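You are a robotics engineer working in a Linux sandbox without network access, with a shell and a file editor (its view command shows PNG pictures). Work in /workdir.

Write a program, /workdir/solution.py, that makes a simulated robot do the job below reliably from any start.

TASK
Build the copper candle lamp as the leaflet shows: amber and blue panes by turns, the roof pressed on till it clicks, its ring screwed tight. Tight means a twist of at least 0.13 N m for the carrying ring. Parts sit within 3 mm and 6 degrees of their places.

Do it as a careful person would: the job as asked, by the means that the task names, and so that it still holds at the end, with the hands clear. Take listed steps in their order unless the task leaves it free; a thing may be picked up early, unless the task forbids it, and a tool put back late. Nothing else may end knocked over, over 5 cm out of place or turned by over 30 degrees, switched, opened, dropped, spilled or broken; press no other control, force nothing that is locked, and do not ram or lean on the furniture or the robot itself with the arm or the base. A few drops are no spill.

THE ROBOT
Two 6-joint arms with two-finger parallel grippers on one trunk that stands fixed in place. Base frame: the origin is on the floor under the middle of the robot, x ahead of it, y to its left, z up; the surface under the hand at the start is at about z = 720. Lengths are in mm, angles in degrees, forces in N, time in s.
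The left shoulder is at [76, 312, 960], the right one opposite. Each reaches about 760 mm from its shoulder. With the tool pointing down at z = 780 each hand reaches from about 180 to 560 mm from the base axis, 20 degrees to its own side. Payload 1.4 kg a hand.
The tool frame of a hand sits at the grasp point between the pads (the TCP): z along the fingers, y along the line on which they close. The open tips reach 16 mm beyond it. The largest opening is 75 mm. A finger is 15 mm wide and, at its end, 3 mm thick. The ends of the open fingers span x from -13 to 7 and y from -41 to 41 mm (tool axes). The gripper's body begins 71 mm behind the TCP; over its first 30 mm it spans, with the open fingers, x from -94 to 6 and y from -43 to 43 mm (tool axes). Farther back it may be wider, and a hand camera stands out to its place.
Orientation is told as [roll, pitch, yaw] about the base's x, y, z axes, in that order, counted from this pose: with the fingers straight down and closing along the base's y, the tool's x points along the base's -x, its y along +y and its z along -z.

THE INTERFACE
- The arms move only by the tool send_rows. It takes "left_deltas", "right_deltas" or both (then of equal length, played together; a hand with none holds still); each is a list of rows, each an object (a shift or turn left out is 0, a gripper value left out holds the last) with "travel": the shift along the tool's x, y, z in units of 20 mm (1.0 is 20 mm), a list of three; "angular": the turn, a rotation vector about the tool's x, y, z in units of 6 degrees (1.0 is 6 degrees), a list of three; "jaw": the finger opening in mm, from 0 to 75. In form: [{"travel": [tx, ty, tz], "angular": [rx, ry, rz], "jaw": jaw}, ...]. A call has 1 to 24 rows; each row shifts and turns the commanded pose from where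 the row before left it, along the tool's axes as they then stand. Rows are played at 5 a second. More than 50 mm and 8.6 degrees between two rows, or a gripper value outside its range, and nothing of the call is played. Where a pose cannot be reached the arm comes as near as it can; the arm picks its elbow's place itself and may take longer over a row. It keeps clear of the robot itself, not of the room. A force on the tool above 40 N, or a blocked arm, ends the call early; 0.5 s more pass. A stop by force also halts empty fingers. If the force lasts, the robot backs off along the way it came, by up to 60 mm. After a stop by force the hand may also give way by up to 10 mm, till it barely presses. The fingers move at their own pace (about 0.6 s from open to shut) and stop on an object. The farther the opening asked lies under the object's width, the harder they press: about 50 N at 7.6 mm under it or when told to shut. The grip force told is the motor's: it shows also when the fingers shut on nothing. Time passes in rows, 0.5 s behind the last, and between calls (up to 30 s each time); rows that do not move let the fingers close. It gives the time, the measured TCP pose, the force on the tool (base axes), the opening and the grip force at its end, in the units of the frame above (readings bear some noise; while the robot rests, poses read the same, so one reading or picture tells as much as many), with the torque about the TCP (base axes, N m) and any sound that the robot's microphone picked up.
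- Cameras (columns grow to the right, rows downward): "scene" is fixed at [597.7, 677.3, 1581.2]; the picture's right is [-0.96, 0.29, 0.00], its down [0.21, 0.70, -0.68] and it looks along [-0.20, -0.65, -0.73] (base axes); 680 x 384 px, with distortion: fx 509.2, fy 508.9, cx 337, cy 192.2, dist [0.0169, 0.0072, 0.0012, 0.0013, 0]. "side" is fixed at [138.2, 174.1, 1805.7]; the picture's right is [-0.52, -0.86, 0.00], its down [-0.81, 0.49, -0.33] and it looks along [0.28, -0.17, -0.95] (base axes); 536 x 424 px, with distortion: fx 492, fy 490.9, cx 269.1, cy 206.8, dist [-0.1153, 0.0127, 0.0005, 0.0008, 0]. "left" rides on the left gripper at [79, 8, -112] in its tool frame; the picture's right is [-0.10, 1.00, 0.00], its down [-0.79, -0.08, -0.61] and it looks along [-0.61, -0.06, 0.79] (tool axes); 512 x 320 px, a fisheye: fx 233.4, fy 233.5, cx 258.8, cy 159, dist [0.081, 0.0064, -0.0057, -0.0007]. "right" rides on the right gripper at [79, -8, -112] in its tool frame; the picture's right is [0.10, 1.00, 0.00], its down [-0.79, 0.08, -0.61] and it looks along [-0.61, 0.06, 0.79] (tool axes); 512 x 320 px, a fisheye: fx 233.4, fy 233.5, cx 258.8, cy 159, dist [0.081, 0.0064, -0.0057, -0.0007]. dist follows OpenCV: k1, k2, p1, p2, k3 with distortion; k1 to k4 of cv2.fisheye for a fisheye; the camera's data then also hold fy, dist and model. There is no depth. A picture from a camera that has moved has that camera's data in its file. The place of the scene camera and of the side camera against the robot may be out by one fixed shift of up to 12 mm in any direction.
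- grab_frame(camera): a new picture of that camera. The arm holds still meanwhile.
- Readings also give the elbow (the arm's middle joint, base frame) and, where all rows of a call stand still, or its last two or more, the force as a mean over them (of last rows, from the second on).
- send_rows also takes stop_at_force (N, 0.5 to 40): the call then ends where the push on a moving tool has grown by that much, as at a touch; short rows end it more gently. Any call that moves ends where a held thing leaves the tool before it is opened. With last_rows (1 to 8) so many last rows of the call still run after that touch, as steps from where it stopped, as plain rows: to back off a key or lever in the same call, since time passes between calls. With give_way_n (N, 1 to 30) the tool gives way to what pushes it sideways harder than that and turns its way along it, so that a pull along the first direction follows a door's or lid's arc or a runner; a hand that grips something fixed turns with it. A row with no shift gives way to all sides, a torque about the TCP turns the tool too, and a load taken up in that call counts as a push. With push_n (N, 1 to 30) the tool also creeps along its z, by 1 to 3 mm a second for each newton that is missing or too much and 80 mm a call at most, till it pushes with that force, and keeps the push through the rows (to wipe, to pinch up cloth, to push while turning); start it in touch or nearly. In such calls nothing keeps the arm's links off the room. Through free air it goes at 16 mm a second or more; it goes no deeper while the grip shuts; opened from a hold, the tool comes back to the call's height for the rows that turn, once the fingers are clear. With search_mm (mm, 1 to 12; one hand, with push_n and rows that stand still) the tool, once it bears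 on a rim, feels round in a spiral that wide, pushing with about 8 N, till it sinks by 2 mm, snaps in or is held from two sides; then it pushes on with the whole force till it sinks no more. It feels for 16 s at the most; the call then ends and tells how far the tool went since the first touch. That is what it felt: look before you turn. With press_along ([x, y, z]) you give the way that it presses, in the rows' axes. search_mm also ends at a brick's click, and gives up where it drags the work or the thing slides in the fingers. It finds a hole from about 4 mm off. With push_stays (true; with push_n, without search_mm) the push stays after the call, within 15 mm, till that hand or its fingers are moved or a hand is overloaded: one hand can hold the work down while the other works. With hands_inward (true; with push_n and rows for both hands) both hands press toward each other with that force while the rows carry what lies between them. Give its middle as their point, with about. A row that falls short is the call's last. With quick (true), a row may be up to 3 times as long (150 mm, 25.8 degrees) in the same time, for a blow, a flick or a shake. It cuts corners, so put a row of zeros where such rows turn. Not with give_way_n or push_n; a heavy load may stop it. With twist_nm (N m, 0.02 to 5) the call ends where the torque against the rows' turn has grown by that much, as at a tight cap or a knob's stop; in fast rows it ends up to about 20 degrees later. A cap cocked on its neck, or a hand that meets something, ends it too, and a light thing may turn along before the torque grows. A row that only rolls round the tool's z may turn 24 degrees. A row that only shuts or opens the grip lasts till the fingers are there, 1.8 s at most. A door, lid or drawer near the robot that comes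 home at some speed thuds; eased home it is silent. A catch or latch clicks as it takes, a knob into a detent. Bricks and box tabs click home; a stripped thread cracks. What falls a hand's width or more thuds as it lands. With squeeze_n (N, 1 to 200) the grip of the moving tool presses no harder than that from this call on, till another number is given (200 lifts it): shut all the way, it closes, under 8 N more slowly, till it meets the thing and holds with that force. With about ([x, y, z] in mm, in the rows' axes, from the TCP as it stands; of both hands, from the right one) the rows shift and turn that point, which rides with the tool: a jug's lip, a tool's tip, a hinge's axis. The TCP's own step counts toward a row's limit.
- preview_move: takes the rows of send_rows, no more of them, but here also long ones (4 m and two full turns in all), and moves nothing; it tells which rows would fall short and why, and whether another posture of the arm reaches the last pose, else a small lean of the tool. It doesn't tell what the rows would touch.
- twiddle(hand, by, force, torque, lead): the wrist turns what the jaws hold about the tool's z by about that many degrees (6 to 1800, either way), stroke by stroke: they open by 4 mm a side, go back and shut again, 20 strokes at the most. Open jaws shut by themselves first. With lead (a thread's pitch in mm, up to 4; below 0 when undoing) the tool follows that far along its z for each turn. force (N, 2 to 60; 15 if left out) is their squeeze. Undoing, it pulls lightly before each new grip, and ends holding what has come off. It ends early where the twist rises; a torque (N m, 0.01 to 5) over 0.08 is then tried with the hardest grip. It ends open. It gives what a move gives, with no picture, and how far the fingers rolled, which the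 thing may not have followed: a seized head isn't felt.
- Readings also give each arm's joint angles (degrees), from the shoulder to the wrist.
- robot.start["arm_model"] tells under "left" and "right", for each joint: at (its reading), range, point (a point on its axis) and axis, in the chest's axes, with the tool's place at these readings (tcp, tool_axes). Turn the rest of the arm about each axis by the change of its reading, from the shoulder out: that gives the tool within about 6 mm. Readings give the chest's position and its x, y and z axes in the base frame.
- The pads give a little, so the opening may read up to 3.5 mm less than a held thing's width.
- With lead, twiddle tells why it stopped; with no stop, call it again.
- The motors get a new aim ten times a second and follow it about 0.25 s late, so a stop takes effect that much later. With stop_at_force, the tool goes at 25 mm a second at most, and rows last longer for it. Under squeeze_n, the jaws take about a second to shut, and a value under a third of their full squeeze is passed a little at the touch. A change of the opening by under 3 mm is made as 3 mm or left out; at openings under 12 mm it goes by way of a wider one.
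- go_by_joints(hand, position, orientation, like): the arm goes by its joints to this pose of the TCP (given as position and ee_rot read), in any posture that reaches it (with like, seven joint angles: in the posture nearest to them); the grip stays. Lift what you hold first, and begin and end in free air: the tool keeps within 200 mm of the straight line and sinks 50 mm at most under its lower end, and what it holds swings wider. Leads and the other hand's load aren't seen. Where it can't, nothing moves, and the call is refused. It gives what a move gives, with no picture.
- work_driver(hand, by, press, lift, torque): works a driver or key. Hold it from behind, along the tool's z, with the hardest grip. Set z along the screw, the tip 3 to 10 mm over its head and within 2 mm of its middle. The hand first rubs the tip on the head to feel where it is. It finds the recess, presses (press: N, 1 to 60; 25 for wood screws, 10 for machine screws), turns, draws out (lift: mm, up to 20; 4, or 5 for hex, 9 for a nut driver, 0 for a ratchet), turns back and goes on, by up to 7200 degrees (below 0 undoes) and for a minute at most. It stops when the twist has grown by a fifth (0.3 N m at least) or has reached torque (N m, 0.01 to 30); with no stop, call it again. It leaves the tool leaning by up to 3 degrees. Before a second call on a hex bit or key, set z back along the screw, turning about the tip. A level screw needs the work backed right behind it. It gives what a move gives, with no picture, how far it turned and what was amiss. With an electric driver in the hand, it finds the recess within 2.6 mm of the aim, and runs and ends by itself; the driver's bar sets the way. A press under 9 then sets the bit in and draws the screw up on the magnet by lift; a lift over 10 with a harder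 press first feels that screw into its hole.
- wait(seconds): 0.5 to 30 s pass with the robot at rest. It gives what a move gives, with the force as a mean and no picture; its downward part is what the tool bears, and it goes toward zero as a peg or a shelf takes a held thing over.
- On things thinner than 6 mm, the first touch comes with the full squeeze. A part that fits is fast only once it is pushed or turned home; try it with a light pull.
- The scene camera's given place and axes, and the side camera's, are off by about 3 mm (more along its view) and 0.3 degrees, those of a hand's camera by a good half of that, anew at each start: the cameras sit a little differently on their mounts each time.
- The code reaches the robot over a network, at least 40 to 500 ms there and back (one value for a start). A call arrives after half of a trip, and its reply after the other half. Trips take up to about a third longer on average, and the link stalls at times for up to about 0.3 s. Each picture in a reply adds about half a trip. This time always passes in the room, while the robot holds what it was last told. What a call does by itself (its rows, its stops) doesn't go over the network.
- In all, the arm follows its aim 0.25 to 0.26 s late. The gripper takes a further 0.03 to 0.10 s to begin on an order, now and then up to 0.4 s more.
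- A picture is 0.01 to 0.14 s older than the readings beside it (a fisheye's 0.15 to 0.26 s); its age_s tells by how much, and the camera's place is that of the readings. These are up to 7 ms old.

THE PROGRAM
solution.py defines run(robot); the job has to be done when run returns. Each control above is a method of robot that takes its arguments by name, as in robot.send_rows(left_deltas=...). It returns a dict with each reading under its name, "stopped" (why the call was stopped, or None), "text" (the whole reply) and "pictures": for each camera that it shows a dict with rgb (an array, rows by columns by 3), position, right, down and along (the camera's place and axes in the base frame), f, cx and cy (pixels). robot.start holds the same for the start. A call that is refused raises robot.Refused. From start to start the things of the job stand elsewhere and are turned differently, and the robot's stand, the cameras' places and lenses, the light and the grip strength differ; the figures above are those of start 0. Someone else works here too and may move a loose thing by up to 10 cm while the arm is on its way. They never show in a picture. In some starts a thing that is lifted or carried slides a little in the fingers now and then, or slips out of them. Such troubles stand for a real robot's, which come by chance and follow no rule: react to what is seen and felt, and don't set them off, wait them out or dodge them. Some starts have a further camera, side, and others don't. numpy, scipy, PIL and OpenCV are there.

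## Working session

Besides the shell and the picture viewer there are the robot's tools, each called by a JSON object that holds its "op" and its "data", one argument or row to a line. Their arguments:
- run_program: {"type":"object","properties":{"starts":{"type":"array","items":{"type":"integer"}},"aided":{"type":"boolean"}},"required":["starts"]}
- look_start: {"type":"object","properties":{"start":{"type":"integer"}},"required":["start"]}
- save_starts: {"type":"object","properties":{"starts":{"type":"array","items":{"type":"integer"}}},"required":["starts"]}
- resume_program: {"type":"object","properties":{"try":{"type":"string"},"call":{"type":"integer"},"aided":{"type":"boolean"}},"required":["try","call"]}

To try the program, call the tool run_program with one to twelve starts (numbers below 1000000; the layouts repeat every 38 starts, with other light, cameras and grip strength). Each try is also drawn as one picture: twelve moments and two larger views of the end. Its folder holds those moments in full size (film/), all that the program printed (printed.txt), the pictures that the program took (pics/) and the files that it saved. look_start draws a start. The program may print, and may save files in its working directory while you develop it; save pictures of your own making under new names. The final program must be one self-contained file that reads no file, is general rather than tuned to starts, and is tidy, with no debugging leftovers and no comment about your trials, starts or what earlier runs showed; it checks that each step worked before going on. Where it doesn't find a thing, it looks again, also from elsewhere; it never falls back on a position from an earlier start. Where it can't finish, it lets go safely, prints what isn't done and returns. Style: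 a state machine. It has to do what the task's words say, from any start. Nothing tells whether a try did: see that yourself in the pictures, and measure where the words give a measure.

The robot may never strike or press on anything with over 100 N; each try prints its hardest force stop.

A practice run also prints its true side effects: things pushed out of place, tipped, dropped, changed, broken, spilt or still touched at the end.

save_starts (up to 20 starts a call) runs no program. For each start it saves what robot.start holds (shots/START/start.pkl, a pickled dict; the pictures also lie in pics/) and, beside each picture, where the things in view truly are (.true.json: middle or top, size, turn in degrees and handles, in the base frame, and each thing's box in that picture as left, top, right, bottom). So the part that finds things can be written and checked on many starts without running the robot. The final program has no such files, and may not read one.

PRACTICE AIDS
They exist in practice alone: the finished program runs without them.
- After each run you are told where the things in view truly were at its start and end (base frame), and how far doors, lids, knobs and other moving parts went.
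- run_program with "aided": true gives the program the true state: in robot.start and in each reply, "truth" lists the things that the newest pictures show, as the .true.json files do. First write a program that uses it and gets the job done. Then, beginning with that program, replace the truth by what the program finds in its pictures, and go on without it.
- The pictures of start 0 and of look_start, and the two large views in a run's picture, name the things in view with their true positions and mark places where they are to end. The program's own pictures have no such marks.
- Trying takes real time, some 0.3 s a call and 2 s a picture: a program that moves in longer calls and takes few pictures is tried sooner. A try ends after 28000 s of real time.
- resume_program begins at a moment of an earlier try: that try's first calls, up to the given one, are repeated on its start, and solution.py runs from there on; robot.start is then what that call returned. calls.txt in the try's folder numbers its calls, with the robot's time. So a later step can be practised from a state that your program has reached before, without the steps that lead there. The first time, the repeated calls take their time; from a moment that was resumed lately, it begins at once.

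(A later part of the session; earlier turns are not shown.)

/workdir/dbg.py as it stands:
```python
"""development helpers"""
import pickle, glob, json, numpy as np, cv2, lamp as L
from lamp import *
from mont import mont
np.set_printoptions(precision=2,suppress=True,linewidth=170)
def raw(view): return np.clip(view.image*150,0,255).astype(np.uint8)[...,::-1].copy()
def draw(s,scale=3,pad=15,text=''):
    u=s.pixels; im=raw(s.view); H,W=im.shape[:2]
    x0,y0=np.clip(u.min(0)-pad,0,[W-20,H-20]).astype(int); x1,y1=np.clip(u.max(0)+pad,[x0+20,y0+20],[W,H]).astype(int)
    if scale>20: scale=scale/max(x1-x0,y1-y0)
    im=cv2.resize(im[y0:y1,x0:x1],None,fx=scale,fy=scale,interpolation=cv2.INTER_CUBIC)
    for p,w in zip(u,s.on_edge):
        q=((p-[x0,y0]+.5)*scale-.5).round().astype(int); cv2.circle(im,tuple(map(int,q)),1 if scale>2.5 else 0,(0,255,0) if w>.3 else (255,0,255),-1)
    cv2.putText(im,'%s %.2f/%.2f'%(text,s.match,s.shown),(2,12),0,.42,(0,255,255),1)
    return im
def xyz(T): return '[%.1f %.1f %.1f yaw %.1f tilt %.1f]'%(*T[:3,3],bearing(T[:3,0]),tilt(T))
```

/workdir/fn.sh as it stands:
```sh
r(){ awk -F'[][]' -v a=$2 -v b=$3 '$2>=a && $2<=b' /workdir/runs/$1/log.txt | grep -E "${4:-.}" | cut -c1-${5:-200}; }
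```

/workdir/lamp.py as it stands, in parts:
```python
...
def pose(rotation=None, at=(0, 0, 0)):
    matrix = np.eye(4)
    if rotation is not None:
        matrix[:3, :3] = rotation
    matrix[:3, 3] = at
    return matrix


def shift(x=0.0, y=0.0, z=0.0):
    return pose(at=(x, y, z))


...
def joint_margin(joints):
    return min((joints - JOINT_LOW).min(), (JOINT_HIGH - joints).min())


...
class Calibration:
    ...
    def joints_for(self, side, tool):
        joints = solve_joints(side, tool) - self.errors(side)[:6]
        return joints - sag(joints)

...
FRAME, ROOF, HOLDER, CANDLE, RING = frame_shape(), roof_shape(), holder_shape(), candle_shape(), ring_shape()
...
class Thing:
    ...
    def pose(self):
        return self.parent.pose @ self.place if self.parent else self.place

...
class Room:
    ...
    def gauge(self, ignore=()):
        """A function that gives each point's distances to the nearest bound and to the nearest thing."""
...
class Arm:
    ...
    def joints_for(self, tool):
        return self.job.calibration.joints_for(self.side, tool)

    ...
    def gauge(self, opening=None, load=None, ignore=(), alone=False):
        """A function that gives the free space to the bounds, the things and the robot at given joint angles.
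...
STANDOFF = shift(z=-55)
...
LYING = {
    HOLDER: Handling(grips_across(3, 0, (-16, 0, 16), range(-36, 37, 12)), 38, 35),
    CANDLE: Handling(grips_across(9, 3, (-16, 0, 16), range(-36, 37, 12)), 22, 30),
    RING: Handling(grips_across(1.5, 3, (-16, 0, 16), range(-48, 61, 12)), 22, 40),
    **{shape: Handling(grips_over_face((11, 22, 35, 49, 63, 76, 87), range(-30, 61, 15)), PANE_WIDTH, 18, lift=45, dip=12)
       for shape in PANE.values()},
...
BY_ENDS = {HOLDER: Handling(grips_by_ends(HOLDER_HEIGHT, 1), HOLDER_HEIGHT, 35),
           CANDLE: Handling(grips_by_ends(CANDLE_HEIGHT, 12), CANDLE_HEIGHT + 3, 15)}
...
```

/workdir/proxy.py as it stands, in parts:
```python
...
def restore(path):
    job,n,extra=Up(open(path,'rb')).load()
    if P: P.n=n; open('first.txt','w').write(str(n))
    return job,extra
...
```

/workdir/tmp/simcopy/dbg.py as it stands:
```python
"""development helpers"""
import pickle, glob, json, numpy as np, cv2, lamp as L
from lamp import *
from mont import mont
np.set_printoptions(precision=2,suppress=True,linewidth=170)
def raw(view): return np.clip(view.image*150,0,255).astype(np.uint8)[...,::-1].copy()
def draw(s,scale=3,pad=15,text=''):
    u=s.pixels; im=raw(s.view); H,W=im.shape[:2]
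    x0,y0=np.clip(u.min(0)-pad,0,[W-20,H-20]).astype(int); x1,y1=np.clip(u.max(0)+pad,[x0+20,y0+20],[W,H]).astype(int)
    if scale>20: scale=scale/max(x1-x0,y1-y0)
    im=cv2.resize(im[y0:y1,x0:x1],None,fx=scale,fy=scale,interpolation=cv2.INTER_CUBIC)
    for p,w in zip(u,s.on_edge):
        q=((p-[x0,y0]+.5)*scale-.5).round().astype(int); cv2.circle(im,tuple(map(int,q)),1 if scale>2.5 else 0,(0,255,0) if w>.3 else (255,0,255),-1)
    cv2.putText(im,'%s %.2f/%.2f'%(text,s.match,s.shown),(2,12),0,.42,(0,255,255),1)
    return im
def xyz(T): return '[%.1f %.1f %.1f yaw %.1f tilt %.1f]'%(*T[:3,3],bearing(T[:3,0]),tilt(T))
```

```bash
cd /workdir && . ./fn.sh; r 085_start9 189 254 'STATE|see|rel|press|jaws|Setback' 190 | cut -c1-190 | head -70
```

```text
[189]   see held candle 0.84/0.62 ('grip', array([16.7,  0.6,  8.3]), 'tilt 89.8') 
[189] STATE hand_over ['candle'] candle right 0.51 meet=True spot=None t=345
[190]   jaws left 42 -> 41.8 N 0.0
[195]   see held candle 0.70/0.64 ('grip', array([17.8, -3.1, 13. ]), 'tilt 74.8') 
[197]   see held candle 0.86/0.66 ('grip', array([19.5,  1.2, 10.9]), 'tilt 75.2') 
[199]   see held candle 0.84/0.69 ('grip', array([18.6,  1.2, 10.7]), 'tilt 74.9') 
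[201]   jaws left 0 -> 20.9 N 31.3
[202]   jaws right 35 -> 34.9 N 0.1
[204]   see held candle 0.52/0.57 ('grip', array([ 1.5,  4.4, 18.2]), 'tilt 75.3') 
[204] STATE put_in ['candle'] candle right 0.51 meet=True spot=None t=369
[207]   see frame 0.90/0.66 [489.8 32.2 720.0 yaw 50.1 tilt 0.3] [491.0, 27.0, 780.0] y49.0 t0
[207]   rel [-1.0 -0.3 137.0 yaw -100.3 tilt 0.7] F [-3.7, 1.7, -1.3] lag [0.7 0.8 4.2] true [-3. -4.] z139.0 t1 ft0
[209]   see frame 0.92/0.65 [489.9 31.9 719.7 yaw 50.1 tilt 0.4] [491.0, 27.0, 780.0] y49.0 t0
[209]   rel [0.2 -0.3 135.5 yaw -100.2 tilt 0.5] F [-3.6, 1.9, -1.4] lag [1.2 1.1 3.7] true [-2. -3.] z137.0 t1 ft0
[211]   see frame 0.87/0.55 [490.4 32.4 719.3 yaw 50.5 tilt 0.2] [491.0, 27.0, 780.0] y49.0 t0
[211]   rel [0.1 1.0 83.1 yaw -100.4 tilt 0.2] F [-0.7, -0.6, 1.6] lag [-0.8  1.1  3.7] true [-3. -3.] z85.0 t1 ft0
[213]   see frame 0.87/0.52 [490.2 32.2 719.3 yaw 50.3 tilt 0.2] [491.0, 27.0, 780.0] y49.0 t0
[213]   rel [-0.1 0.4 66.9 yaw -100.4 tilt 0.3] F [0.4, 0.1, 1.0] lag [-0.8  0.2  3.8] true [-3. -3.] z69.0 t1 ft0
[214]   press (6,) {'rows': 10} [-0.9, 1.0, 6.9] None []
[215]   see frame 0.88/0.51 [489.1 32.3 718.1 yaw 50.2 tilt 0.3] [491.0, 27.0, 780.0] y49.0 t0
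[215]   rel [1.6 -9.3 63.6 yaw -100.3 tilt 2.2] F [-0.9, 1.0, 6.9] lag [0. 0. 0.] true [ 4. -7.] z65.0 t2 ft0
[218]   see frame 0.86/0.55 [489.8 31.5 719.8 yaw 49.9 tilt 0.3] [491.0, 27.0, 780.0] y49.0 t0
[218]   rel [-0.2 -1.9 80.2 yaw -100.1 tilt 0.2] F [-0.2, -0.7, -0.2] lag [ 0.6 -0.5  2. ] true [-3. -3.] z85.0 t1 ft0
[220]   see frame 0.84/0.52 [489.8 31.4 719.7 yaw 50.3 tilt 0.2] [491.0, 27.0, 780.0] y49.0 t0
[220]   rel [-0.3 0.3 66.1 yaw -100.5 tilt 0.1] F [0.2, -1.1, 1.1] lag [-1.   0.3  3. ] true [-5. -1.] z71.0 t0 ft0
[222]   see frame 0.87/0.52 [490.2 31.4 719.3 yaw 50.3 tilt 0.2] [491.0, 27.0, 780.0] y49.0 t0
[222]   rel [-0.2 0.2 65.9 yaw -100.5 tilt 0.2] F [-2.9, 1.6, -0.7] lag [-1.   0.4  2.5] true [-4. -2.] z70.0 t0 ft0
[223]   press (6,) {'rows': 10} [-2.3, 0.5, 5.6] None []
[224]   see frame 0.91/0.50 [489.6 31.6 718.8 yaw 50.3 tilt 0.3] [491.0, 27.0, 780.0] y49.0 t0
[224]   rel [-0.4 -1.7 54.2 yaw -100.5 tilt 0.1] F [-2.3, 0.5, 5.6] lag [0. 0. 0.] true [-3. -2.] z59.0 t0 ft0
[227]   see frame 0.87/0.57 [489.5 31.7 719.6 yaw 50.0 tilt 0.3] [491.0, 27.0, 780.0] y49.0 t0
[227]   rel [-0.2 -2.3 83.9 yaw -100.1 tilt 0.4] F [-2.4, 2.2, 0.6] lag [ 1.4 -1.5  5. ] true [ 2. -6.] z84.0 t1 ft0
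[229]   see frame 0.87/0.53 [489.8 31.6 719.6 yaw 50.1 tilt 0.2] [491.0, 27.0, 780.0] y49.0 t0
[229]   rel [-0.8 -1.9 67.7 yaw -100.2 tilt 0.2] F [-1.6, 0.2, 0.2] lag [-0.5 -0.8  4.8] true [ 1. -6.] z68.0 t0 ft0
[230]   press (6,) {'rows': 10} [-0.4, 0.3, 7.7] None []
[231]   see frame 0.90/0.50 [489.5 31.5 718.7 yaw 50.1 tilt 0.3] [491.0, 27.0, 780.0] y49.0 t0
[231]   rel [-0.7 -3.0 58.9 yaw -100.3 tilt 0.1] F [-0.4, 0.3, 7.7] lag [0. 0. 0.] true [ 2. -8.] z59.0 t1 ft0
[234]   see frame 0.86/0.55 [489.2 31.9 720.8 yaw 50.0 tilt 0.1] [491.0, 27.0, 780.0] y49.0 t0
[234]   rel [0.1 0.4 78.5 yaw -100.1 tilt 0.2] F [4.0, -2.8, -0.8] lag [-1.2  0.7  0.7] true [-2. -4.] z78.0 t1 ft0
[236]   see frame 0.82/0.52 [490.0 31.6 719.5 yaw 49.8 tilt 0.2] [491.0, 27.0, 780.0] y49.0 t0
[236]   rel [-0.7 3.8 67.0 yaw -99.8 tilt 0.2] F [0.7, 0.4, 1.0] lag [-1.2  0.8  2.8] true [-3. -3.] z67.0 t0 ft0
[238]   see frame 0.84/0.51 [489.8 31.1 719.7 yaw 49.7 tilt 0.4] [491.0, 27.0, 780.0] y49.0 t0
[238]   rel [-1.2 3.7 65.9 yaw -99.8 tilt 0.2] F [-1.5, 0.0, 0.1] lag [-2.5  1.1  1.9] true [-3. -3.] z66.0 t1 ft0
[240]   see frame 0.83/0.53 [489.9 31.5 719.3 yaw 50.0 tilt 0.3] [491.0, 27.0, 780.0] y49.0 t0
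[240]   rel [-0.8 1.3 67.4 yaw -100.0 tilt 0.5] F [-2.4, 1.5, -1.1] lag [-2.3  0.9  3. ] true [-2. -4.] z67.0 t1 ft0
[241]   press (6,) {'rows': 10} [-1.7, 1.3, 5.5] None []
[242]   see frame 0.89/0.52 [489.7 32.0 718.8 yaw 50.2 tilt 0.2] [491.0, 27.0, 780.0] y49.0 t0
[242]   rel [-0.5 -0.3 58.9 yaw -100.1 tilt 0.5] F [-1.7, 1.3, 5.5] lag [0. 0. 0.] true [-1. -5.] z59.0 t1 ft0
[245]   see frame 0.87/0.55 [490.2 31.8 720.5 yaw 50.1 tilt 0.2] [491.0, 27.0, 780.0] y49.0 t0
[245]   rel [0.2 -0.4 79.1 yaw -100.0 tilt 0.4] F [3.8, -2.7, -1.1] lag [0.4 0.2 0.6] true [ 0. -5.] z79.0 t1 ft0
[247]   see frame 0.83/0.54 [490.1 31.7 719.2 yaw 49.7 tilt 0.2] [491.0, 27.0, 780.0] y49.0 t0
[247]   rel [0.6 2.1 68.1 yaw -99.6 tilt 0.4] F [-1.4, 0.0, 0.2] lag [-1.4  1.9  3.9] true [-1. -3.] z68.0 t1 ft0
[249]   see frame 0.86/0.53 [490.0 31.5 719.7 yaw 50.0 tilt 0.2] [491.0, 27.0, 780.0] y49.0 t0
[249]   rel [0.6 0.5 66.6 yaw -99.7 tilt 0.2] F [1.0, -0.4, 0.7] lag [-1.3  2.3  2.8] true [ 0. -4.] z66.0 t1 ft0
[251]   see frame 0.85/0.53 [489.9 31.5 719.7 yaw 50.1 tilt 0.2] [491.0, 27.0, 780.0] y49.0 t0
[251]   rel [0.2 -0.3 66.1 yaw -100.0 tilt 0.1] F [-2.1, 1.7, 0.9] lag [-1.3  2.6  2.5] true [ 0. -5.] z66.0 t1 ft0
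[252]   press (6,) {'rows': 10, 'search_mm': 3} [-3.5, 1.3, 7.3] None ['the left tool went since the first touch: [0.4, 0.4, -0.2]']
[253]   see frame 0.88/0.53 [489.2 33.5 717.8 yaw 50.2 tilt 0.4] [491.0, 27.0, 780.0] y49.0 t0
[253]   rel [0.0 -5.4 58.8 yaw -101.0 tilt 3.9] F [-3.5, 1.3, 7.3] lag [0. 0. 0.] true [ 3. -6.] z58.0 t4 ft0
[254] Setback: the candle does not go into its seat
[254] STATE recover ['candle'] candle right 0.51 meet=True spot=None t=435
```

```bash
cd /workdir && sed -n 1,382p src/d_motion.py
```

```text
# ---------------------------------------------------------------- keeping clear

FINGER_EDGE = [(16, -8), (8, -15), (0, -22), (-10, -30), (-20, -40), (-30, -52), (-40, -70), (-50, -94)]
FINGER = np.array([(x, y, z) for z, back in FINGER_EDGE for y in (0, 3 + 0.28 * (16 - z))
                   for x in np.linspace(back, 6, int((6 - back) / 11) + 2)])
HAND_BODY = np.vstack([np.c_[lattice(np.linspace(-78, -10, 4), np.linspace(-30, 30, 4), (-80,)), np.full(16, 18)],
                       [(-44, 0, -115, 32), (-44, 0, -145, 32), (10, 0, -110, 22), (45, 0, -115, 22),
                        (80, -10, -120, 24), (80, 10, -120, 24)]])
PAD, TIP = np.array([-3.0, 0.0, 7.0]), np.array([-1.0, 0.0, 16.0])
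OPEN = 75.0
TRAIL = 2.0
WRIST_GUARD = 27.0
TRUNK = [block((-500, 160), (-450, 450), (850, 895)), block((-500, 130), (-450, 450), (0, 895))]
BODY_GUARD = [block((-500, 176), (-450, 450), (850, 900))] + [cylinder(70, 900, 1040, x, y) for x, y, _ in SHOULDER.values()]


def hand_spheres(tool, opening, load=None):
    """Centres and radii of spheres that cover a hand and its load."""
    finger = FINGER + [0, opening / 2, 0]
    bare = np.vstack([finger, finger * [1, -1, 1]] + ([apply(load.place, load.shape.hull)] if load else []))
    return apply(tool, np.vstack([HAND_BODY[:, :3], bare])), np.r_[HAND_BODY[:, 3], np.zeros(len(bare))]


def spheres_apart(one, other):
    """The gap between two sets of spheres; all but the fingers are to keep some room to spare."""
    sizes = one[1][:, None] + other[1]
    return (cdist(one[0], other[0]) - sizes - 12 * (sizes > 0)).min()


def solids_gauge(groups):
    """A function that gives each point's distance to the nearest of some (pose, solids) groups."""
    frames = np.array([inverse(where) for where, solids in groups for _ in solids])
    solids = np.vstack([solids for _, solids in groups])
    turns, shifts = frames[:, :3, :3].transpose(0, 2, 1), frames[:, None, :3, 3]
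    return lambda points: solid_distances(points @ turns + shifts, solids).min(0)


def settled(shape, where):
    """The nearest pose in which a shape rests on the table."""
    rests = [rest @ turn(z=yaw) for rest, _ in shape.rests for yaw in (0, 180)]
    rest = max(rests, key=lambda rest: rest[2, :3] @ where[2, :3])
    turned = (where @ inverse(rest))[:2, :2]
    level = turn(z=np.degrees(np.arctan2(turned[1, 0] - turned[0, 1], turned.trace()))) @ rest
    return shift(*(apply(where, shape.centre) - apply(level, shape.centre))[:2], TABLE) @ level


class Thing:
    """A shape at a place, which counts from the thing that it sits in, if any."""

    def __init__(self, shape, place, parent=None):
        self.shape, self.place, self.parent = shape, place, parent

    @property
    def pose(self):
        return self.parent.pose @ self.place if self.parent else self.place

    @pose.setter
    def pose(self, where):
        self.place = inverse(self.parent.pose) @ where if self.parent else where

    @property
    def centre(self):
        return apply(self.pose, self.shape.centre)

    @property
    def askew(self):
        """A pane that stands in no slot may have come to rest in any way."""
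        return self.shape in PANE.values() and self.parent is None

    @property
    def lying(self):
        return tilt(self.pose) > 20


class Room:
    """What is known to stand on the table, and the bounds of the space that is known to be free."""

    def __init__(self):
        self.things, self.missing = {}, set()
        self.right, self.left, self.front, self.back = -305.0, 400.0, 360.0, 560.0
        self.top = TABLE + POST_TOP + 10

    def add(self, name, thing):
        """Records a thing as it was laid out, with the table free round it."""
        self.things[name] = thing
        self.widen(np.inf)

    def widen(self, step):
        """Moves the bounds out, by a step at most, toward leaving each thing its room; tells whether they moved."""
        before = self.right, self.left, self.back
        outline = np.vstack([apply(thing.pose, thing.shape.hull) for thing in self.things.values()])
        right = min(outline[:, 1].min() - 15, *(thing.centre[1] - 85 for thing in self.things.values()))
        self.right = np.clip(right, self.right - step, self.right)
        self.left = np.clip(outline[:, 1].max() + 80, self.left, self.left + step)
        self.back = max(self.back, outline[:, 0].max(), *(thing.centre[0] + 42 for thing in self.things.values() if thing.askew))
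        return not np.allclose(before, (self.right, self.left, self.back), atol=1)

    def gauge(self, ignore=()):
        """A function that gives each point's distances to the nearest bound and to the nearest thing."""
        sides = [block((170, 2000), (-2000, self.right), (0, 2000)), block((180, 2000), (self.left, 2000), (0, TABLE + 160))]
        table = [] if "table" in ignore else [block((170, 2000), (-2000, 2000), (0, self.top))]
        leaflet = shift(self.back, 0, TABLE) @ turn(y=33), [block((0, 500), (-2000, 2000), (-50, 340))]
        things = [(thing.pose, thing.shape.solids) for name, thing in self.things.items() if name not in ignore]
        gauges = solids_gauge([(np.eye(4), sides + table), leaflet]), solids_gauge([(np.eye(4), TRUNK), *things])
        return lambda points: np.array([distances(points) for distances in gauges])


class Arm:
    """One arm, commanded in calibrated poses.

    The first joint has play: play is how far its motor stands ahead of the arm, lead how far it is aimed ahead.
    mishaps are the poses at which something went wrong lately.
    """

    def __init__(self, job, side):
        self.job, self.side = job, side
        self.held = self.held_name = self.held_width = None
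        self.play = self.lead = 0.0
        self.aim_joints, self.mishaps = self.joints, []

    def reading(self, name):
        return self.job.reply[f"{self.side}_{name}"]

    @property
    def joints(self):
        joints = solve_joints(self.side, read_pose(self.job.reply, self.side))
        joints[0] -= self.play
        return joints

    @property
    def pose(self):
        return self.job.calibration.tool(self.side, self.joints)

    @property
    def aim(self):
        return self.job.calibration.tool(self.side, self.aim_joints)

    @property
    def other(self):
        return self.job.arms["left" if self.side == "right" else "right"]

    def joints_for(self, tool):
        return self.job.calibration.joints_for(self.side, tool)

    def margin(self, *tools):
        return min(joint_margin(self.joints_for(tool)) for tool in tools)

    def spheres(self, joints, opening, load=None):
        """Centres and radii of spheres that cover the arm, its hand and the load."""
        links, tool = arm_chain(self.side, joints + self.job.calibration.errors(self.side)[:6] + sag(joints))
        links = np.vstack([np.linspace(links[0], links[1], 5)[2:], np.linspace(links[1], links[2], 8)[1:], links[3:]])
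        centres, radii = hand_spheres(tool, opening, load)
        return np.vstack([links, centres]), np.r_[np.full(len(links), 34.0), radii]

    def gauge(self, opening=None, load=None, ignore=(), alone=False):
        """A function that gives the free space to the bounds, the things and the robot at given joint angles.

        Alone, the other arm is parked.
        The robot keeps its wrists well apart and its hands off its body, so these count with more room.
        """
        opening = self.reading("opening") if opening is None else opening
        distances, guard, other = self.job.room.gauge(ignore), solids_gauge([(np.eye(4), BODY_GUARD)]), self.other
        centres, radii = other.spheres(other.joints_for(other.parking) if alone else other.joints, OPEN, other.held)
        keep = (radii > 0) | (np.arange(len(radii)) % 5 == 0)
        centres, radii = centres[keep], radii[keep]
        hand, hand_sizes = hand_spheres(np.eye(4), opening)

        def free_space(joints):
            points, sizes = self.spheres(joints, opening, load)
            to_arm = cdist(points, centres) - radii - sizes[:, None] - 15
            to_wrists = to_arm - WRIST_GUARD * (radii > 30) - WRIST_GUARD * (sizes > 30)[:, None]
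            to_body = guard(apply(forward(self.side, joints), hand)) - hand_sizes
            return np.r_[(distances(points) - sizes).min(1), min(to_arm.min(), max(min(to_wrists.min(), to_body.min()), 0))]
        return free_space

    def shuns(self, tool):
        """How near a pose is to that of a mishap, from 0 to 1."""
        return max((ramp(sum(gap(tool, mishap)), 45, 15) for mishap in self.mishaps), default=0)

    # -- moving

    def resume(self):
        """Lets the next move count from where the arm is instead of where it was aimed."""
        self.aim_joints, self.lead = self.joints, self.play

    def follow(self, path, **options):
        """Plays a list of joint angles, one row each; returns why it stopped, if it did."""
        for first in range(0, len(path), 24):
            motors = [self.aim_joints + np.eye(6)[0] * self.lead]
            for joints in path[first:first + 24]:
                if abs(joints[0] - self.aim_joints[0]) > 0.01:
                    self.lead = np.copysign(HEADING_PLAY, joints[0] - self.aim_joints[0])
                self.aim_joints = joints
                motors.append(joints + np.eye(6)[0] * self.lead)
            tools = [forward(self.side, joints) for joints in motors]
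            steps = [inverse(a) @ b for a, b in zip(tools, tools[1:])]
            rows = [{"travel": list(step[:3, 3] / 20), "angular": list(turn_vector(step) / 6)} for step in steps]
            stopped = self.send(rows, [joints[0] for joints in motors], **options)
            if stopped:
                return stopped
        return None

    def send(self, rows, headings=(), **options):
        heading, self.play = self.joints[0], 0.0
        self.job.reply = self.job.robot.send_rows(**{self.side + "_deltas": rows}, **options)
        self.job.sounds.update(re.findall("[a-z]+", self.job.reply.get("heard") or ""))
        stopped = self.job.reply["stopped"] or next((key for key in self.job.reply if "out of reach" in key), None)
        motor = self.joints[0]
        for passed in [] if stopped else [each for each in headings if abs(each - motor) > 0.5]:
            heading = np.clip(heading, passed - HEADING_PLAY, passed + HEADING_PLAY)
        self.play = np.clip(motor - heading, -HEADING_PLAY, HEADING_PLAY)
        if stopped:
            self.resume()
            self.other.resume()
        self.check_hold()
        return stopped

    def glide(self, *goals, speed=60.0, spin=25.0, rest=0, **options):
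        """Moves on straight lines from the last aim through the goals."""
        path, last = [], self.aim
        for goal in goals:
            length, angle = gap(last, goal)
            count = int(np.ceil(max(5 * length / speed, 5 * angle / spin, 1)))
            path += [self.joints_for(between(last, goal, (k + 1) / count)) for k in range(count)]
            last = goal
        if min(joint_margin(joints) for joints in path) < min(0, joint_margin(self.aim_joints)) - 1.5:
            raise Trouble(f"the {self.side} arm can't reach along its line")
        return self.follow(path + path[-1:] * rest, **options)

    def stretch(self, a, b, step, angle):
        """Joint angles from a to b, with the hand's points at most a step apart."""
        ends = [forward(self.side, a + share * (b - a)) for share in np.linspace(0, 1, 7)]
        length, turned = np.max([gap(p, q) for p, q in zip(ends, ends[1:])], axis=0) * 6.3
        count = int(np.ceil(max(length / step, turned / angle, 1)))
        return [a + (b - a) * (k + 1) / count for k in range(count)]

    def route(self, goal, free_space, wanted):
        """Corner points (joint angles) of a free way to the goal: straight, or up and over; None if there is none."""
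        start, end = self.joints, self.joints_for(goal)
        ends = [(forward(self.side, joints), free_space(joints) - 1.5) for joints in (start, end)]
        shunned, verdicts = max(0.3, self.shuns(self.pose), self.shuns(goal)) + 0.1, {}

        def free(joints):
            tool = forward(self.side, joints)
            needed = np.min([room + 0.1 * max(sum(gap(tool, at)) - 15, 0) for at, room in ends], axis=0)
            return np.all(free_space(joints) >= np.minimum(needed, wanted)) and self.shuns(tool) < shunned

        def passable(a, b):
            key = (tuple(a), tuple(b))
            if key not in verdicts:
                steps = self.stretch(a, b, 10, 4)
                verdicts[key] = all(free(joints) for joints in steps[::4] + steps)
            return verdicts[key]

        def corners(joints):
            tool = forward(self.side, joints)
            inward = unit((SHOULDER[self.side] - tool[:3, 3]) * [1, 1, 0])
            moves = [up * UP + back * inward + aside * np.cross(UP, inward) for up in (30, 70, 120, 180, 240)
                     for back in (0, 40, 90, 150) for aside in (0, -70, 70)]
            found = [solve_joints(self.side, shift(*move) @ tool) for move in moves]
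            return [joints] + [each for each in found if joint_margin(each) > 1.5]

        def length(way):
            return sum(np.linalg.norm((b - a) * [1, 1, 1, 0.5, 0.5, 0.3]) + 3 * np.any(a != b) for a, b in zip(way, way[1:]))

        if passable(start, end):
            return [start, end]
        ways = sorted(([start, a, b, end] for a in corners(start) for b in corners(end)), key=length)
        neutral = np.array([-25.0 * np.sign(SHOULDER[self.side][1]), 0, 85, 70, 0, 0])
        ways = ways[:600] + [[start, a, neutral, b, end] for _, a, b, _ in ways[:600]]
        for way in ways:
            legs = list(zip(way, way[1:]))
            if all(passable(a, b) for a, b in legs[:1] + legs[:0:-1]):
                return way
        return None

    def travel(self, *goals, exactly=True):
        """Goes to the first of some poses to which there is a free way.

        Unless it has to get there exactly, it may stay where the robot holds it back from its other arm or its body.
        """
        free_space = self.gauge(load=self.held)
        way = next(filter(None, (self.route(goal, free_space, wanted) for wanted in (22, 10) for goal in goals)), None)
        if way is None:
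            raise Trouble(f"the {self.side} arm finds no free way")
        step, angle = (22, 6) if self.held else (32, 7.5)
        path = [joints for a, b in zip(way, way[1:]) for joints in self.stretch(a, b, step, angle)]
        self.resume()
        if self.follow(path + path[-1:]) and (exactly or self.job.reply["stopped"]):
            raise Trouble(f"the {self.side} arm was stopped on its way")

    @property
    def parking(self):
        """Where the hand is out of the other's way, as far out as the room allows."""
        at = np.array([290, 370 if self.side == "left" else max(self.job.room.right + 80, -350), 1030])
        return tool_pose(at, bearing(at - SHOULDER[self.side]), 10)

    @property
    def parked(self):
        return gap(self.pose, self.parking)[0] < 25

    def park(self):
        if not self.parked:
            self.travel(self.parking)

    def press(self, force, rows=2, **options):
        """Pushes straight down; with search_mm it feels round for the way in."""
        self.send([{}] * rows, push_n=force, press_along=list(-self.pose[2, :3]), **options)
        self.resume()

    def lift_off(self, height=25):
        """Rises from what the hand has pressed on; only in free air does it show where the arm is aimed."""
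        self.glide(shift(z=height) @ self.aim, rest=1)
        self.resume()

    def nudge(self, move, speed=45.0):
        """Makes a move (base frame); a short one counts from the aim, which friction holds a little off the hand."""
        short = max(gap(move @ self.pose, self.pose)[0], gap(self.aim, self.pose)[0]) < 10
        goal = between(self.aim, move @ self.aim, 0.7) if short else shift(z=-TRAIL) @ move @ self.pose
        if self.glide(goal, speed=speed, rest=2):
            raise Trouble(f"the {self.side} arm was stopped")

    def twist(self, axis, angle, step, **options):
        """Turns clockwise about an upright axis while pressing lightly down; tells how far it went."""
        self.resume()
        start = self.pose
        path = [self.joints_for(turn_about(axis, (0, 0, -each)) @ start) for each in np.arange(step, angle + 0.1, step)]
        self.follow(path, push_n=4, press_along=list(-start[2, :3]), **options)
        self.resume()
        return -turn_vector(self.pose @ inverse(start))[2]

    # -- gripping

    def jaws(self, opening, squeeze=200):
        self.send([{"jaw": float(opening)}], squeeze_n=squeeze)
        return self.reading("opening")

    def close_on(self, handling):
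        """Shuts the fingers; tells whether they stopped at the part's width."""
        return -min(5, handling.width / 2) < self.jaws(0, handling.squeeze) - handling.width < 3

    def hold(self, name, where):
        """Records a part as held; the fingers have brought its axis to their middle."""
        place = inverse(self.pose) @ where
        on_axis = apply(place, apply(inverse(place), PAD) * UP)
        self.held = Thing(SHAPES[name], shift(y=-on_axis[1]) @ place, self)
        self.held_name, self.held_width = name, self.reading("opening")

    def release(self, by=10):
        self.held = self.held_name = None
        self.jaws(min(self.reading("opening") + by, OPEN))
        self.resume()

    def check_hold(self):
        """Notices a part that has left the fingers, and records it as missing below the hand."""
        if self.held and self.reading("opening") < max(self.held_width - 6, self.held_width / 2):
            name, room = self.held_name, self.job.room
            room.things[name] = Thing(self.held.shape, settled(self.held.shape, self.held.pose))
            room.missing.add(name)
            self.held = self.held_name = None
            raise Trouble(f"the {name} has slipped out of the fingers")

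    # -- looking

    def look(self):
        picture = self.job.robot.grab_frame(camera=self.side)["pictures"][self.side]
        return View(self.side, picture, self.job.calibration, self.play)

    @property
    def eye(self):
        """The camera's place in the tool's frame."""
        return self.job.calibration.mount(self.side)[:3, 3]

    def viewpoints(self, target, distance, leans=(0, 10, 20, 30, 40), asides=(0,)):
        """Free poses from which the camera sees a point past the fingertips, in the picture's middle or aside."""
        free_space, line = self.gauge(load=self.held), bearing(target - SHOULDER[self.side])
        tools = [tool_pose(target, line + yaw, lean) @ shift(*-self.eye - distance * unit(np.array([-0.35, aside, 0.937])))
                 for yaw, lean, aside in itertools.product(range(-90, 91, 15), leans, asides)]
        return [tool for tool in tools
                if self.margin(tool) > 3 and free_space(self.joints_for(tool)).min() > 20 and not self.shuns(tool)]
```

```bash
cd /workdir && cat > tmp/t131.py <<'E'
import sys; sys.path.insert(0,'/workdir')
from proxy import *
for path in ('085_start0/snap_choose196','085_start3/snap_choose169','085_start5/snap_choose174'):
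    job,_=restore('/workdir/runs/%s.pkl'%path)
    p=job.planner; th=job.things['candle']
    print(path,{k:np.round(v.centre).tolist() for k,v in job.things.items() if 'pane' not in k}, 'room',job.room.front,job.room.right)
    arm=job.arms['right']
    for hd in (LYING[CANDLE],BY_ENDS[CANDLE]):
      g=arm.gauge(hd.gape,ignore=('candle',),alone=True); g2=arm.gauge(hd.width-4,ignore=('candle',),alone=True)
      out=[]
      for grip in hd.grips:
        tool=th.pose@grip
        js=[arm.joints_for(t) for t in (tool,tool@STANDOFF,shift(z=30)@tool)]
        out.append((round(min(joint_margin(j) for j in js)),round(float(np.min([g(j) for j in js])),1),round(float(g2(js[0]).min()),1)))
      print([o for o in out if o[0]>1])
E
python tmp/t131.py
```

```text
085_start0/snap_choose196 {'frame': [456.0, -53.0, 777.0], 'roof': [574.0, -244.0, 762.0], 'rack': [529.0, 182.0, 732.0], 'ring': [462.0, -380.0, 728.0], 'holder': [456.0, -52.0, 753.0], 'candle': [361.0, -249.0, 731.0]} room 300.0 -464.94869819065974
[]
[]
085_start3/snap_choose169 {'frame': [483.0, -13.0, 777.0], 'roof': [571.0, -213.0, 761.0], 'rack': [435.0, 259.0, 734.0], 'ring': [393.0, -155.0, 728.0], 'holder': [483.0, -13.0, 753.0], 'candle': [290.0, -96.0, 731.0]} room 252.0 -307.6231766327412
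[]
[]
085_start5/snap_choose174 {'frame': [481.0, -54.0, 777.0], 'roof': [521.0, -270.0, 762.0], 'rack': [447.0, 167.0, 732.0], 'ring': [367.0, -231.0, 728.0], 'holder': [481.0, -54.0, 754.0], 'candle': [299.0, -148.0, 733.0]} room 255.0 -364.8710288574868
[]
[]
```

```bash
cd /workdir && cat src/e_scout.py
```

```text
# ---------------------------------------------------------------- finding the things

SURVEY_POSES = ((250, 200, -15, 0), (330, 140, 15, 15), (340, 170, -40, 15), (280, 30, -70, 5), (370, 40, -10, 20))
TABLE_CORNERS = np.array([(190.0, -490.0), (730.0, 420.0)])
JUST_GRIPPED = (0.5, 0.5, 0.5, 1.5, 2, 1.5)
FROM_OTHER_HAND = (1.5, 1.5, 1.5, 4, 4, 4)
UNMOVED = (0.05,) * 6
SIDEWAYS = (0.05, 0.05, 0.05, 0.05, 1.5, 0.05)
LEVEL = (0.05, 0.05, 0.05, 2, 2, 0.05)
SLIPPED = (0.6, 3, 0.6, 0.8, 0.3, 1)
IN_RACK = (1, 1.5, 3, 4, 4, 1.2)
ASKEW = (1.5, 1.5, 1.5, 3, 3, 3)
ON_STUD = (0.3, 0.3, 6, 1, 1, 2)
SURE = 0.3


class Scout:
    """Finds the things on the table and keeps the room's record of them up to date."""

    def __init__(self, job):
        self.job, self.calibration, self.room, self.things = job, job.calibration, job.room, job.room.things
        self.detours = itertools.cycle(((0, 0, 0), (35, 30, 15), (-15, -35, -20)))

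    def others(self, name):
        return [thing for other, thing in self.things.items() if other != name]

    def survey_views(self):
        """Views of the whole table, from other places each time."""
        views, detour = [], (*next(self.detours), 0)
        for arm in self.job.arms.values():
            arm.other.park()
            sign, free_space = np.sign(SHOULDER[arm.side][1]), arm.gauge(load=arm.held)
            for x, y, yaw, lean in np.add(SURVEY_POSES, detour):
                tool = tool_pose((x, y * sign, 1000), yaw * sign, lean)
                if arm.margin(tool) > 0 and free_space(arm.joints_for(tool)).min() > 10:
                    arm.travel(tool, exactly=False)
                    views.append(arm.look())
        return views

    @staticmethod
    def close_view(target, earlier, arms, distance=220):
        """A view of a point, as unlike the earlier ones as can be, rather with a bent elbow; None if no arm gets one."""
        def novelty(choice):
            arm, tool = choice
            unlike = min([gap(tool, view.tool)[1] for view in earlier if view.side == arm.side],
                         default=90 - gap(tool, arm.pose)[1] / 2)
            return unlike - gap(tool, arm.pose)[0] / 50 - 40 * ramp(arm.joints_for(tool)[2], 42, 27)

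        for asides, far in itertools.product(((0,), (-0.5, 0.5)), (distance, distance + 60, distance + 130)):
            choices = [(arm, tool) for arm in arms for tool in arm.viewpoints(target, far, asides=asides)]
            if choices:
                choices.sort(key=novelty, reverse=True)
                arm = choices[0][0]
                arm.other.park()
                arm.travel(*[tool for each, tool in choices if each is arm][:4], exactly=False)
                return arm.look()
        return None

    @staticmethod
    def whole_frame(view, near, span):
        """The frame's pose from one view alone, if nearly all of it shows."""
        guesses = propose(colour_field([view], copper), FRAME, FRAME.rests, near[:2] - span, near[:2] + span, 6, 3)
        sightings = [Sighting(view, FRAME, guess, FREE, (10, 7, 5, 3, 2, 2)) for _, guess in guesses]
        sightings = [each for each in sightings if each.match > 0.6 and each.shown > 0.55 and tilt(each.pose) < 12]
        return max(sightings, key=lambda each: each.match * each.shown, default=None)

    def learn_from(self, view):
        sighting = self.whole_frame(view, self.calibration.frame()[:3, 3], 130)
        if sighting and gap(sighting.pose, self.calibration.frame())[0] > 25 and view.side in self.calibration.known:
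            self.calibration.loosen_frame(50, sighting.pose)
        return bool(sighting) and self.calibration.learn(view, sighting)

    def calibrate(self, views):
        """Calibrates both arms on the frame; returns the further views taken for that."""
        first = [self.whole_frame(view, np.array([450.0, 0.0]), 250) for view in views]
        best = max(filter(None, first), key=lambda each: each.match * each.shown, default=None)
        if not best:
            raise Trouble("the frame is nowhere to be seen")
        self.calibration.loosen_frame(50, best.pose)
        for view in sorted(views, key=lambda view: view is not best.view):
            self.learn_from(view)
        close = []
        for arm in reversed(self.job.arms.values()):
            arm.other.park()
            for _ in range(5):
                view = self.close_view(apply(self.calibration.frame(), FRAME.centre), close, [arm], 270)
                if view:
                    close.append(view)
                    self.learn_from(view)
        if len(self.calibration.known) < 2:
            raise Trouble("an arm could not be calibrated")
        self.room.add("frame", Thing(FRAME, self.calibration.frame()))
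        return close

    def guesses(self, name, shape, field, corners, others):
        """Scores, poses and spreads that are worth trying for a thing; the candle stands until it has been handled."""
        rests = shape.rests[:1] if shape is CANDLE and name not in self.things else shape.rests
        distances = solids_gauge([(thing.pose, thing.shape.solids) for thing in others])
        clear = -100 if name == "rack" else min(np.ptp(shape.hull, axis=0)[:2]) / 2 - 4
        found = [(*each, ON_TABLE) for rest in rests
                 for each in propose(field, shape, [rest], *corners, 4, 4, lambda spots: distances(spots + 5 * UP) > clear)]
        if name in RACK_SLOTS:
            found += [(score, self.things["rack"].pose @ shift(z=raised) @ slot, spread) for slot in self.free_slots(name)
                      for score, raised, spread in ((1.0, 0, IN_RACK), (0.9, RACK_TOP - RACK_FLOOR, ASKEW))]
            found += [(*propose_askew(field, shape, *corners), ASKEW)]
        return found

    @staticmethod
    def sightings(views, shape, guess, spread, count):
        """Fits of a shape in the nearest views that show it, the best first."""
        fits = (Sighting(view, shape, guess, spread) for view in sorted(views, key=lambda view: gap(view.camera, guess)[0]))
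        return sorted(itertools.islice((fit for fit in fits if fit.shown > 0.4), count), key=lambda fit: -fit.match * fit.shown)

    def candidates(self, views, name, shape, corners):
        """Scores and sightings of a thing's likely poses, the best first; the candle's faint outline needs a close guess."""
        others = [thing for thing in self.others(name) if thing.parent is not self.things.get(name, False)]
        hiding = [thing for thing in others if name != "rack" and not (name in RACK_SLOTS and thing.shape is RACK)]
        views, found = [view.without(hiding) for view in views], []
        field = colour_field(views, shape.colour, self.room.front if name in RACK_SLOTS else 0)
        for score, guess, spread in self.guesses(name, shape, field, corners, others):
            if shape is CANDLE:
                guess = next((each.pose for each in self.sightings(views, shape, guess, spread, 7)), guess)
            if sightings := self.sightings(views, racked_shape(shape.colour) if spread is IN_RACK else shape, guess, spread, 4):
                found.append((score * np.mean([each.match for each in sightings]), sightings[0]))
        return sorted(found, key=lambda each: -each[0])

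    def find(self, name, views, corners):
        """Finds a thing in the views, adding close ones while in doubt; returns its pose or None."""
        shape = self.things[name].shape if name in self.things else SHAPES[name]
        if name == "rack":
            shape = racked_shape(blue, [slot for pane, slot in RACK_SLOTS.items()
                                        if "blue" in pane and (pane not in self.things or self.in_rack(pane))])
        close, visited = [], []
        while True:
            found = self.candidates(views + close, name, shape, corners)
            score, best = found[0] if found else (0, None)
            rival = max((other for other, each in found if np.linalg.norm(apply(each.pose - best.pose, shape.centre)) > 8
                         or abs(each.pose[:3, 2] @ best.pose[:3, 2]) < 0.9), default=0)
            if len(visited) == 4 or (score > SURE and best.match > 0.5 and rival < 0.8 * score):
                needed = 0.4 if name not in self.things and rival < 0.7 * score else 0.5
                return best.pose if best and best.match > needed else None
            spots = [apply(each.pose, shape.centre) for other, each in found if other >= 0.6 * score]
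            visited.append(min(spots, key=lambda spot: sum(np.linalg.norm(spot - earlier) < 40 for earlier in visited),
                               default=np.r_[corners.mean(0), TABLE]))
            close += filter(None, [self.close_view(visited[-1], close, self.job.arms.values())])

    def in_rack(self, name):
        return self.things[name].parent is self.things["rack"]

    def free_slots(self, name):
        """The rack's slots in which no other pane stands."""
        taken = [thing.place for thing in self.others(name) if thing.parent is self.things["rack"]]
        return [slot for slot in RACK_SLOTS.values() if all(gap(slot, place)[0] > 20 for place in taken)]

    def table_front(self, views):
        """Where the grey table top begins."""
        xs = np.arange(150.0, 480.0, 3.0)
        floor = lattice(xs, np.arange(-220, 300, 8), (TABLE,)).reshape(len(xs), -1, 3)
        greys = seen = 0
        for view in views:
            view = view.without(self.things.values())
            pixels = view.pixels(apply(inverse(view.camera), floor))
            shown = sample(view.unhidden, pixels, cv2.BORDER_CONSTANT)
            greys = greys + (shown * (hue_saturation_value(sample(view.image, pixels))[1] < 0.2)).sum(1)
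            seen = seen + shown.sum(1)
        rise = np.convolve(greys / (seen + 1), np.r_[np.ones(5), -np.ones(5)], "valid")
        nearest = min(thing.centre[0] for thing in self.things.values())
        return min(xs[5 + rise.argmax()], nearest) if rise.max() > 1.2 else nearest

    def survey(self):
        views = self.survey_views()
        views += self.calibrate(views)
        for name in ("roof", "rack", "holder", "ring", "candle"):
            where = self.find(name, views, TABLE_CORNERS)
            if where is None:
                raise Trouble(f"the {name} is nowhere to be seen")
            self.room.add(name, Thing(SHAPES[name], where))
            if name == "rack":
                self.things.update({pane: Thing(SHAPES[pane], slot, self.things[name]) for pane, slot in RACK_SLOTS.items()})
        self.room.front, self.room.top = self.table_front(views), TABLE

    def search(self, name):
        """Looks for a thing round its last place, then on the whole table."""
        thing = self.things[name]
        if thing.parent is self.things["frame"] and self.mounted(name):
            return
        if self.in_rack(name):
            before = thing.pose
            self.search("rack")
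            if gap(before, thing.pose)[0] > 8:
                return
        where = self.find(name, list(self.views_round(name, self.job.arms.values(), 280)), thing.centre[:2] + [[-130], [130]])
        if where is None:
            where = self.find(name, self.survey_views(), TABLE_CORNERS)
        if where is None:
            raise Trouble(f"the {name} is nowhere to be seen")
        if name == "frame":
            where = where @ turn(z=60 * round((bearing(thing.pose[:3, 0]) - bearing(where[:3, 0])) / 60))
        if name in RACK_SLOTS:
            where = self.out_of_rack(thing.shape, where @ PANE_FLIP if tilt(where) > 90 else where)
        thing.place, thing.parent = where, None
        for slot in self.free_slots(name) if name in RACK_SLOTS else ():
            if gap(self.things["rack"].pose @ slot, where)[0] < 6 and tilt(where) < 5:
                thing.place, thing.parent = slot, self.things["rack"]
        if name == "candle" and thing.lying:
            self.find_wick(thing)

    def out_of_rack(self, shape, where):
        """A pane's pose, moved up along its length if it leans too far for a slot and yet reaches into the rack."""
        distances = solids_gauge([(self.things["rack"].pose, RACK.solids)])
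        raised = [where @ shift(z=z) for z in range(0, 25, 2)] if 0.35 < abs(where[2, 0]) < 0.8 else []
        return next((each for each in raised if distances(apply(each, shape.hull)).min() > -1), where)

    def find_wick(self, candle):
        """Turns the record of a lying candle end for end if the wick's thin line shows at its foot."""
        lines = np.zeros(2)
        for view in self.views_round("candle", self.job.arms.values(), 180, 4):
            self.sight(view, "candle", again=True)
            for k, end in enumerate((STANDING, CANDLE_FLIP)):
                wick = apply(inverse(view.camera) @ candle.pose @ end, np.outer(CANDLE_HEIGHT + np.arange(1.5, 5), UP))
                across = np.outer(np.arange(-4, 4.1, 0.5), unit(np.cross(wick[0], wick[-1])))
                profile = sample(view.image, view.pixels(wick[:, None] + across)).mean((0, 2))
                lines[k] += np.abs(2 * profile[3:-3] - profile[:-6] - profile[6:]).max()
        if lines[1] > lines[0]:
            candle.pose = candle.pose @ CANDLE_FLIP

    def views_round(self, name, arms, distance, count=3):
        """Takes close views of a thing from several sides, one by one."""
        views = []
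        while len(views) < count and (view := self.close_view(self.things[name].centre, views, arms, distance)):
            views.append(view)
            yield view

    def mounted(self, name):
        """Looks whether the ring or a pane sits on the lamp after all; a pane's check needs a clear view of the frame."""
        views = self.views_round(name, self.job.arms.values(), 200, 5)
        if name == "ring":
            return any(self.sight_ring(view) for view in views)
        clear = (view for view in views if self.sight(view, "frame", again=True).match > 0.45)
        return any(self.shows_seated(view, self.things[name]) for view in clear)

    def look_over(self, arm, name):
        """Has an arm's own camera sight a thing that may be hidden from it as the hand closes in."""
        for view in self.views_round(name, [arm], 200, 4):
            if self.sight(view, name, again=True).shown > 0.6:
                return

    def hiding(self, view, name):
        """The things that may stand between the camera and a thing, or share its colour."""
        thing, eye = self.things[name], view.camera[:3, 3]
        depth = np.linalg.norm(thing.centre - eye) + 25 * thing.askew
        found = [other for other in self.others(name) if other is not thing.parent and not (thing.askew and other.shape is RACK)
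                 and (np.linalg.norm(other.centre - eye) < depth or other.shape.colour is thing.shape.colour)]
        return found + [arm.held for arm in self.job.arms.values() if arm.held]

    def sight(self, view, name, turned=0, again=False):
        """Brings the record of a thing up to date from a view; it may have been turned clockwise.

        A thing that is looked at again keeps its record if too little of it shows. The candle's outline is faint.
        """
        thing, view = self.things[name], view.without(self.hiding(view, name))
        spread = IN_RACK if thing.parent else ASKEW if thing.askew else ON_TABLE
        guess = settled(thing.shape, thing.pose) if spread is ON_TABLE else thing.pose
        sighting = max((Sighting(view, thing.shape, guess @ turn(z=-yaw), spread, (9, 6, 4, 3, 2, 2))
                        for yaw in np.arange(0, turned + 1, 11)), key=lambda each: each.match)
        if sighting.match > (0.3 if thing.shape is CANDLE else 0.45) and sighting.support > 14:
            thing.pose = sighting.pose
        elif not (again and (sighting.match > 0.2 or sighting.shown < 0.2)):
            raise Lost(name)
        return sighting

    @staticmethod
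    def shows_seated(view, pane):
        """Whether a pane's top edge shows where it stands once the pane is home."""
        points = lattice((0,), np.linspace(-18, 18, 19), PANE_HEIGHT + np.arange(-4.5, 10.6, 0.5))
        pixels = view.pixels(apply(inverse(view.camera) @ pane.pose, points)).reshape(19, -1, 2)
        tint = pane.shape.edge_colour(np.log(sample(view.image, pixels) + 0.05) / 3) * 1.8
        return np.median(tint[:, :-6] - tint[:, 6:], axis=0).max() > 0.15

    def sight_ring(self, view, turned=0):
        """Brings the record of the ring on its stud up to date; tells whether it is there."""
        place = self.ring_on_stud(view, self.things["ring"].pose, turned)
        if place is not None:
            self.things["ring"].place = place
        return place is not None

    def ring_on_stud(self, view, guess, turned=0):
        """Sights the lamp; returns the ring's place on it, or None if it isn't there."""
        lamp = self.sight(view, "frame", turned).pose
        guess = inverse(lamp) @ guess
        for yaws in ((0,), range(0, 180, 15)):
            guesses = [lamp @ shift(z=guess[2, 3]) @ turn(z=bearing(guess[:3, 0]) + yaw) for yaw in yaws]
            best = max((Sighting(view, RING, each, ON_STUD, (5, 4, 3, 2, 2)) for each in guesses), key=lambda each: each.support)
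            if best.match > 0.5:
                place = inverse(lamp) @ best.pose
                return shift(z=place[2, 3]) @ turn(z=bearing(place[:3, 0]))
        return None

    def sight_cup(self, view):
        """Refines the lamp's place by the rim of the holder's cup, if that shows."""
        frame, holder = self.things["frame"], self.things["holder"]
        rim = Sighting(view.without(self.hiding(view, "holder")), CUP_RIM, holder.pose, LEVEL, (5, 4, 3, 2, 2))
        if rim.match > 0.65 and rim.shown > 0.4:
            frame.pose = shift(*(rim.pose - holder.pose)[:3, 3]) @ frame.pose

    @staticmethod
    def sight_across(view, arm):
        """Fits only where the held part shows across the fingers, so that it counts as the same camera sees the lamp."""
        arm.held.pose = Sighting(view, arm.held.shape, arm.held.pose, SIDEWAYS, (4, 3, 2, 2), arm.pose).pose

    def sight_held(self, view, arm, spread=UNMOVED):
        """Brings the record of how a part sits in the hand up to date; it may have slid or swung between the pads.

        The candle hangs straight, and its outline would not tell a swing.
        """
        held, pads = arm.held, arm.pose @ shift(*PAD)
        view = view.without([thing for thing in self.things.values() if thing.shape.colour is held.shape.colour is copper])
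        sighting = kept = Sighting(view, held.shape, held.pose, spread, (4, 3, 2, 2), pads)

        def slid(downs, swings, needed):
            swings, loose = ((0,), JUST_GRIPPED) if held.shape is CANDLE else (swings, np.maximum(spread, SLIPPED))
            guesses = [shift(z=-down) @ turn_about(pads[:3, 3], swing * pads[:3, 1]) @ held.pose
                       for down in downs for swing in swings]
            best = max((Sighting(view, held.shape, guess, loose, (8, 5, 3, 2, 2), pads) for guess in guesses),
                       key=lambda each: each.support)
            return best if best.match > max(sighting.match + 0.15, needed) else sighting

        if sighting.match < 0.85:
            sighting = slid((-5, 0, 3, 6), range(-14, 15, 7), 0.55)
        if sighting.match < 0.6:
            sighting = slid(range(-24, 25, 6), range(-42, 43, 7), 0.75)
        if sighting is not kept or spread is not UNMOVED:
            held.pose = sighting.pose
        return sighting
```

```bash
cd /workdir && cat > tmp/t132.py <<'E'
import sys; sys.path.insert(0,'/workdir')
from proxy import *
for path in ('085_start0/snap_choose196','085_start3/snap_choose169','085_start5/snap_choose174','085_start9/snap_choose159','085_start20/snap_choose182'):
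    job,_=restore('/workdir/runs/%s.pkl'%path)
    print(path,job.things['candle'].pose.round(2)[:3].tolist())
E
python tmp/t132.py
```

```text
085_start0/snap_choose196 [[1.0, 0.0, -0.09, 363.16], [0.09, -0.0, 1.0, -277.16], [0.0, -1.0, -0.0, 730.61]]
085_start3/snap_choose169 [[0.97, 0.0, -0.23, 296.49], [0.23, -0.0, 0.97, -123.31], [-0.0, -1.0, -0.0, 730.61]]
085_start5/snap_choose174 [[0.99, 0.0, -0.16, 303.81], [0.16, 0.0, 0.99, -175.85], [0.0, -1.0, 0.0, 732.88]]
085_start9/snap_choose159 [[1.0, -0.0, -0.08, 367.57], [-0.08, 0.0, -1.0, 189.17], [0.0, 1.0, 0.0, 732.96]]
085_start20/snap_choose182 [[-0.51, -0.0, 0.86, 322.93], [0.86, -0.0, 0.51, -27.07], [-0.0, 1.0, 0.0, 731.24]]
```

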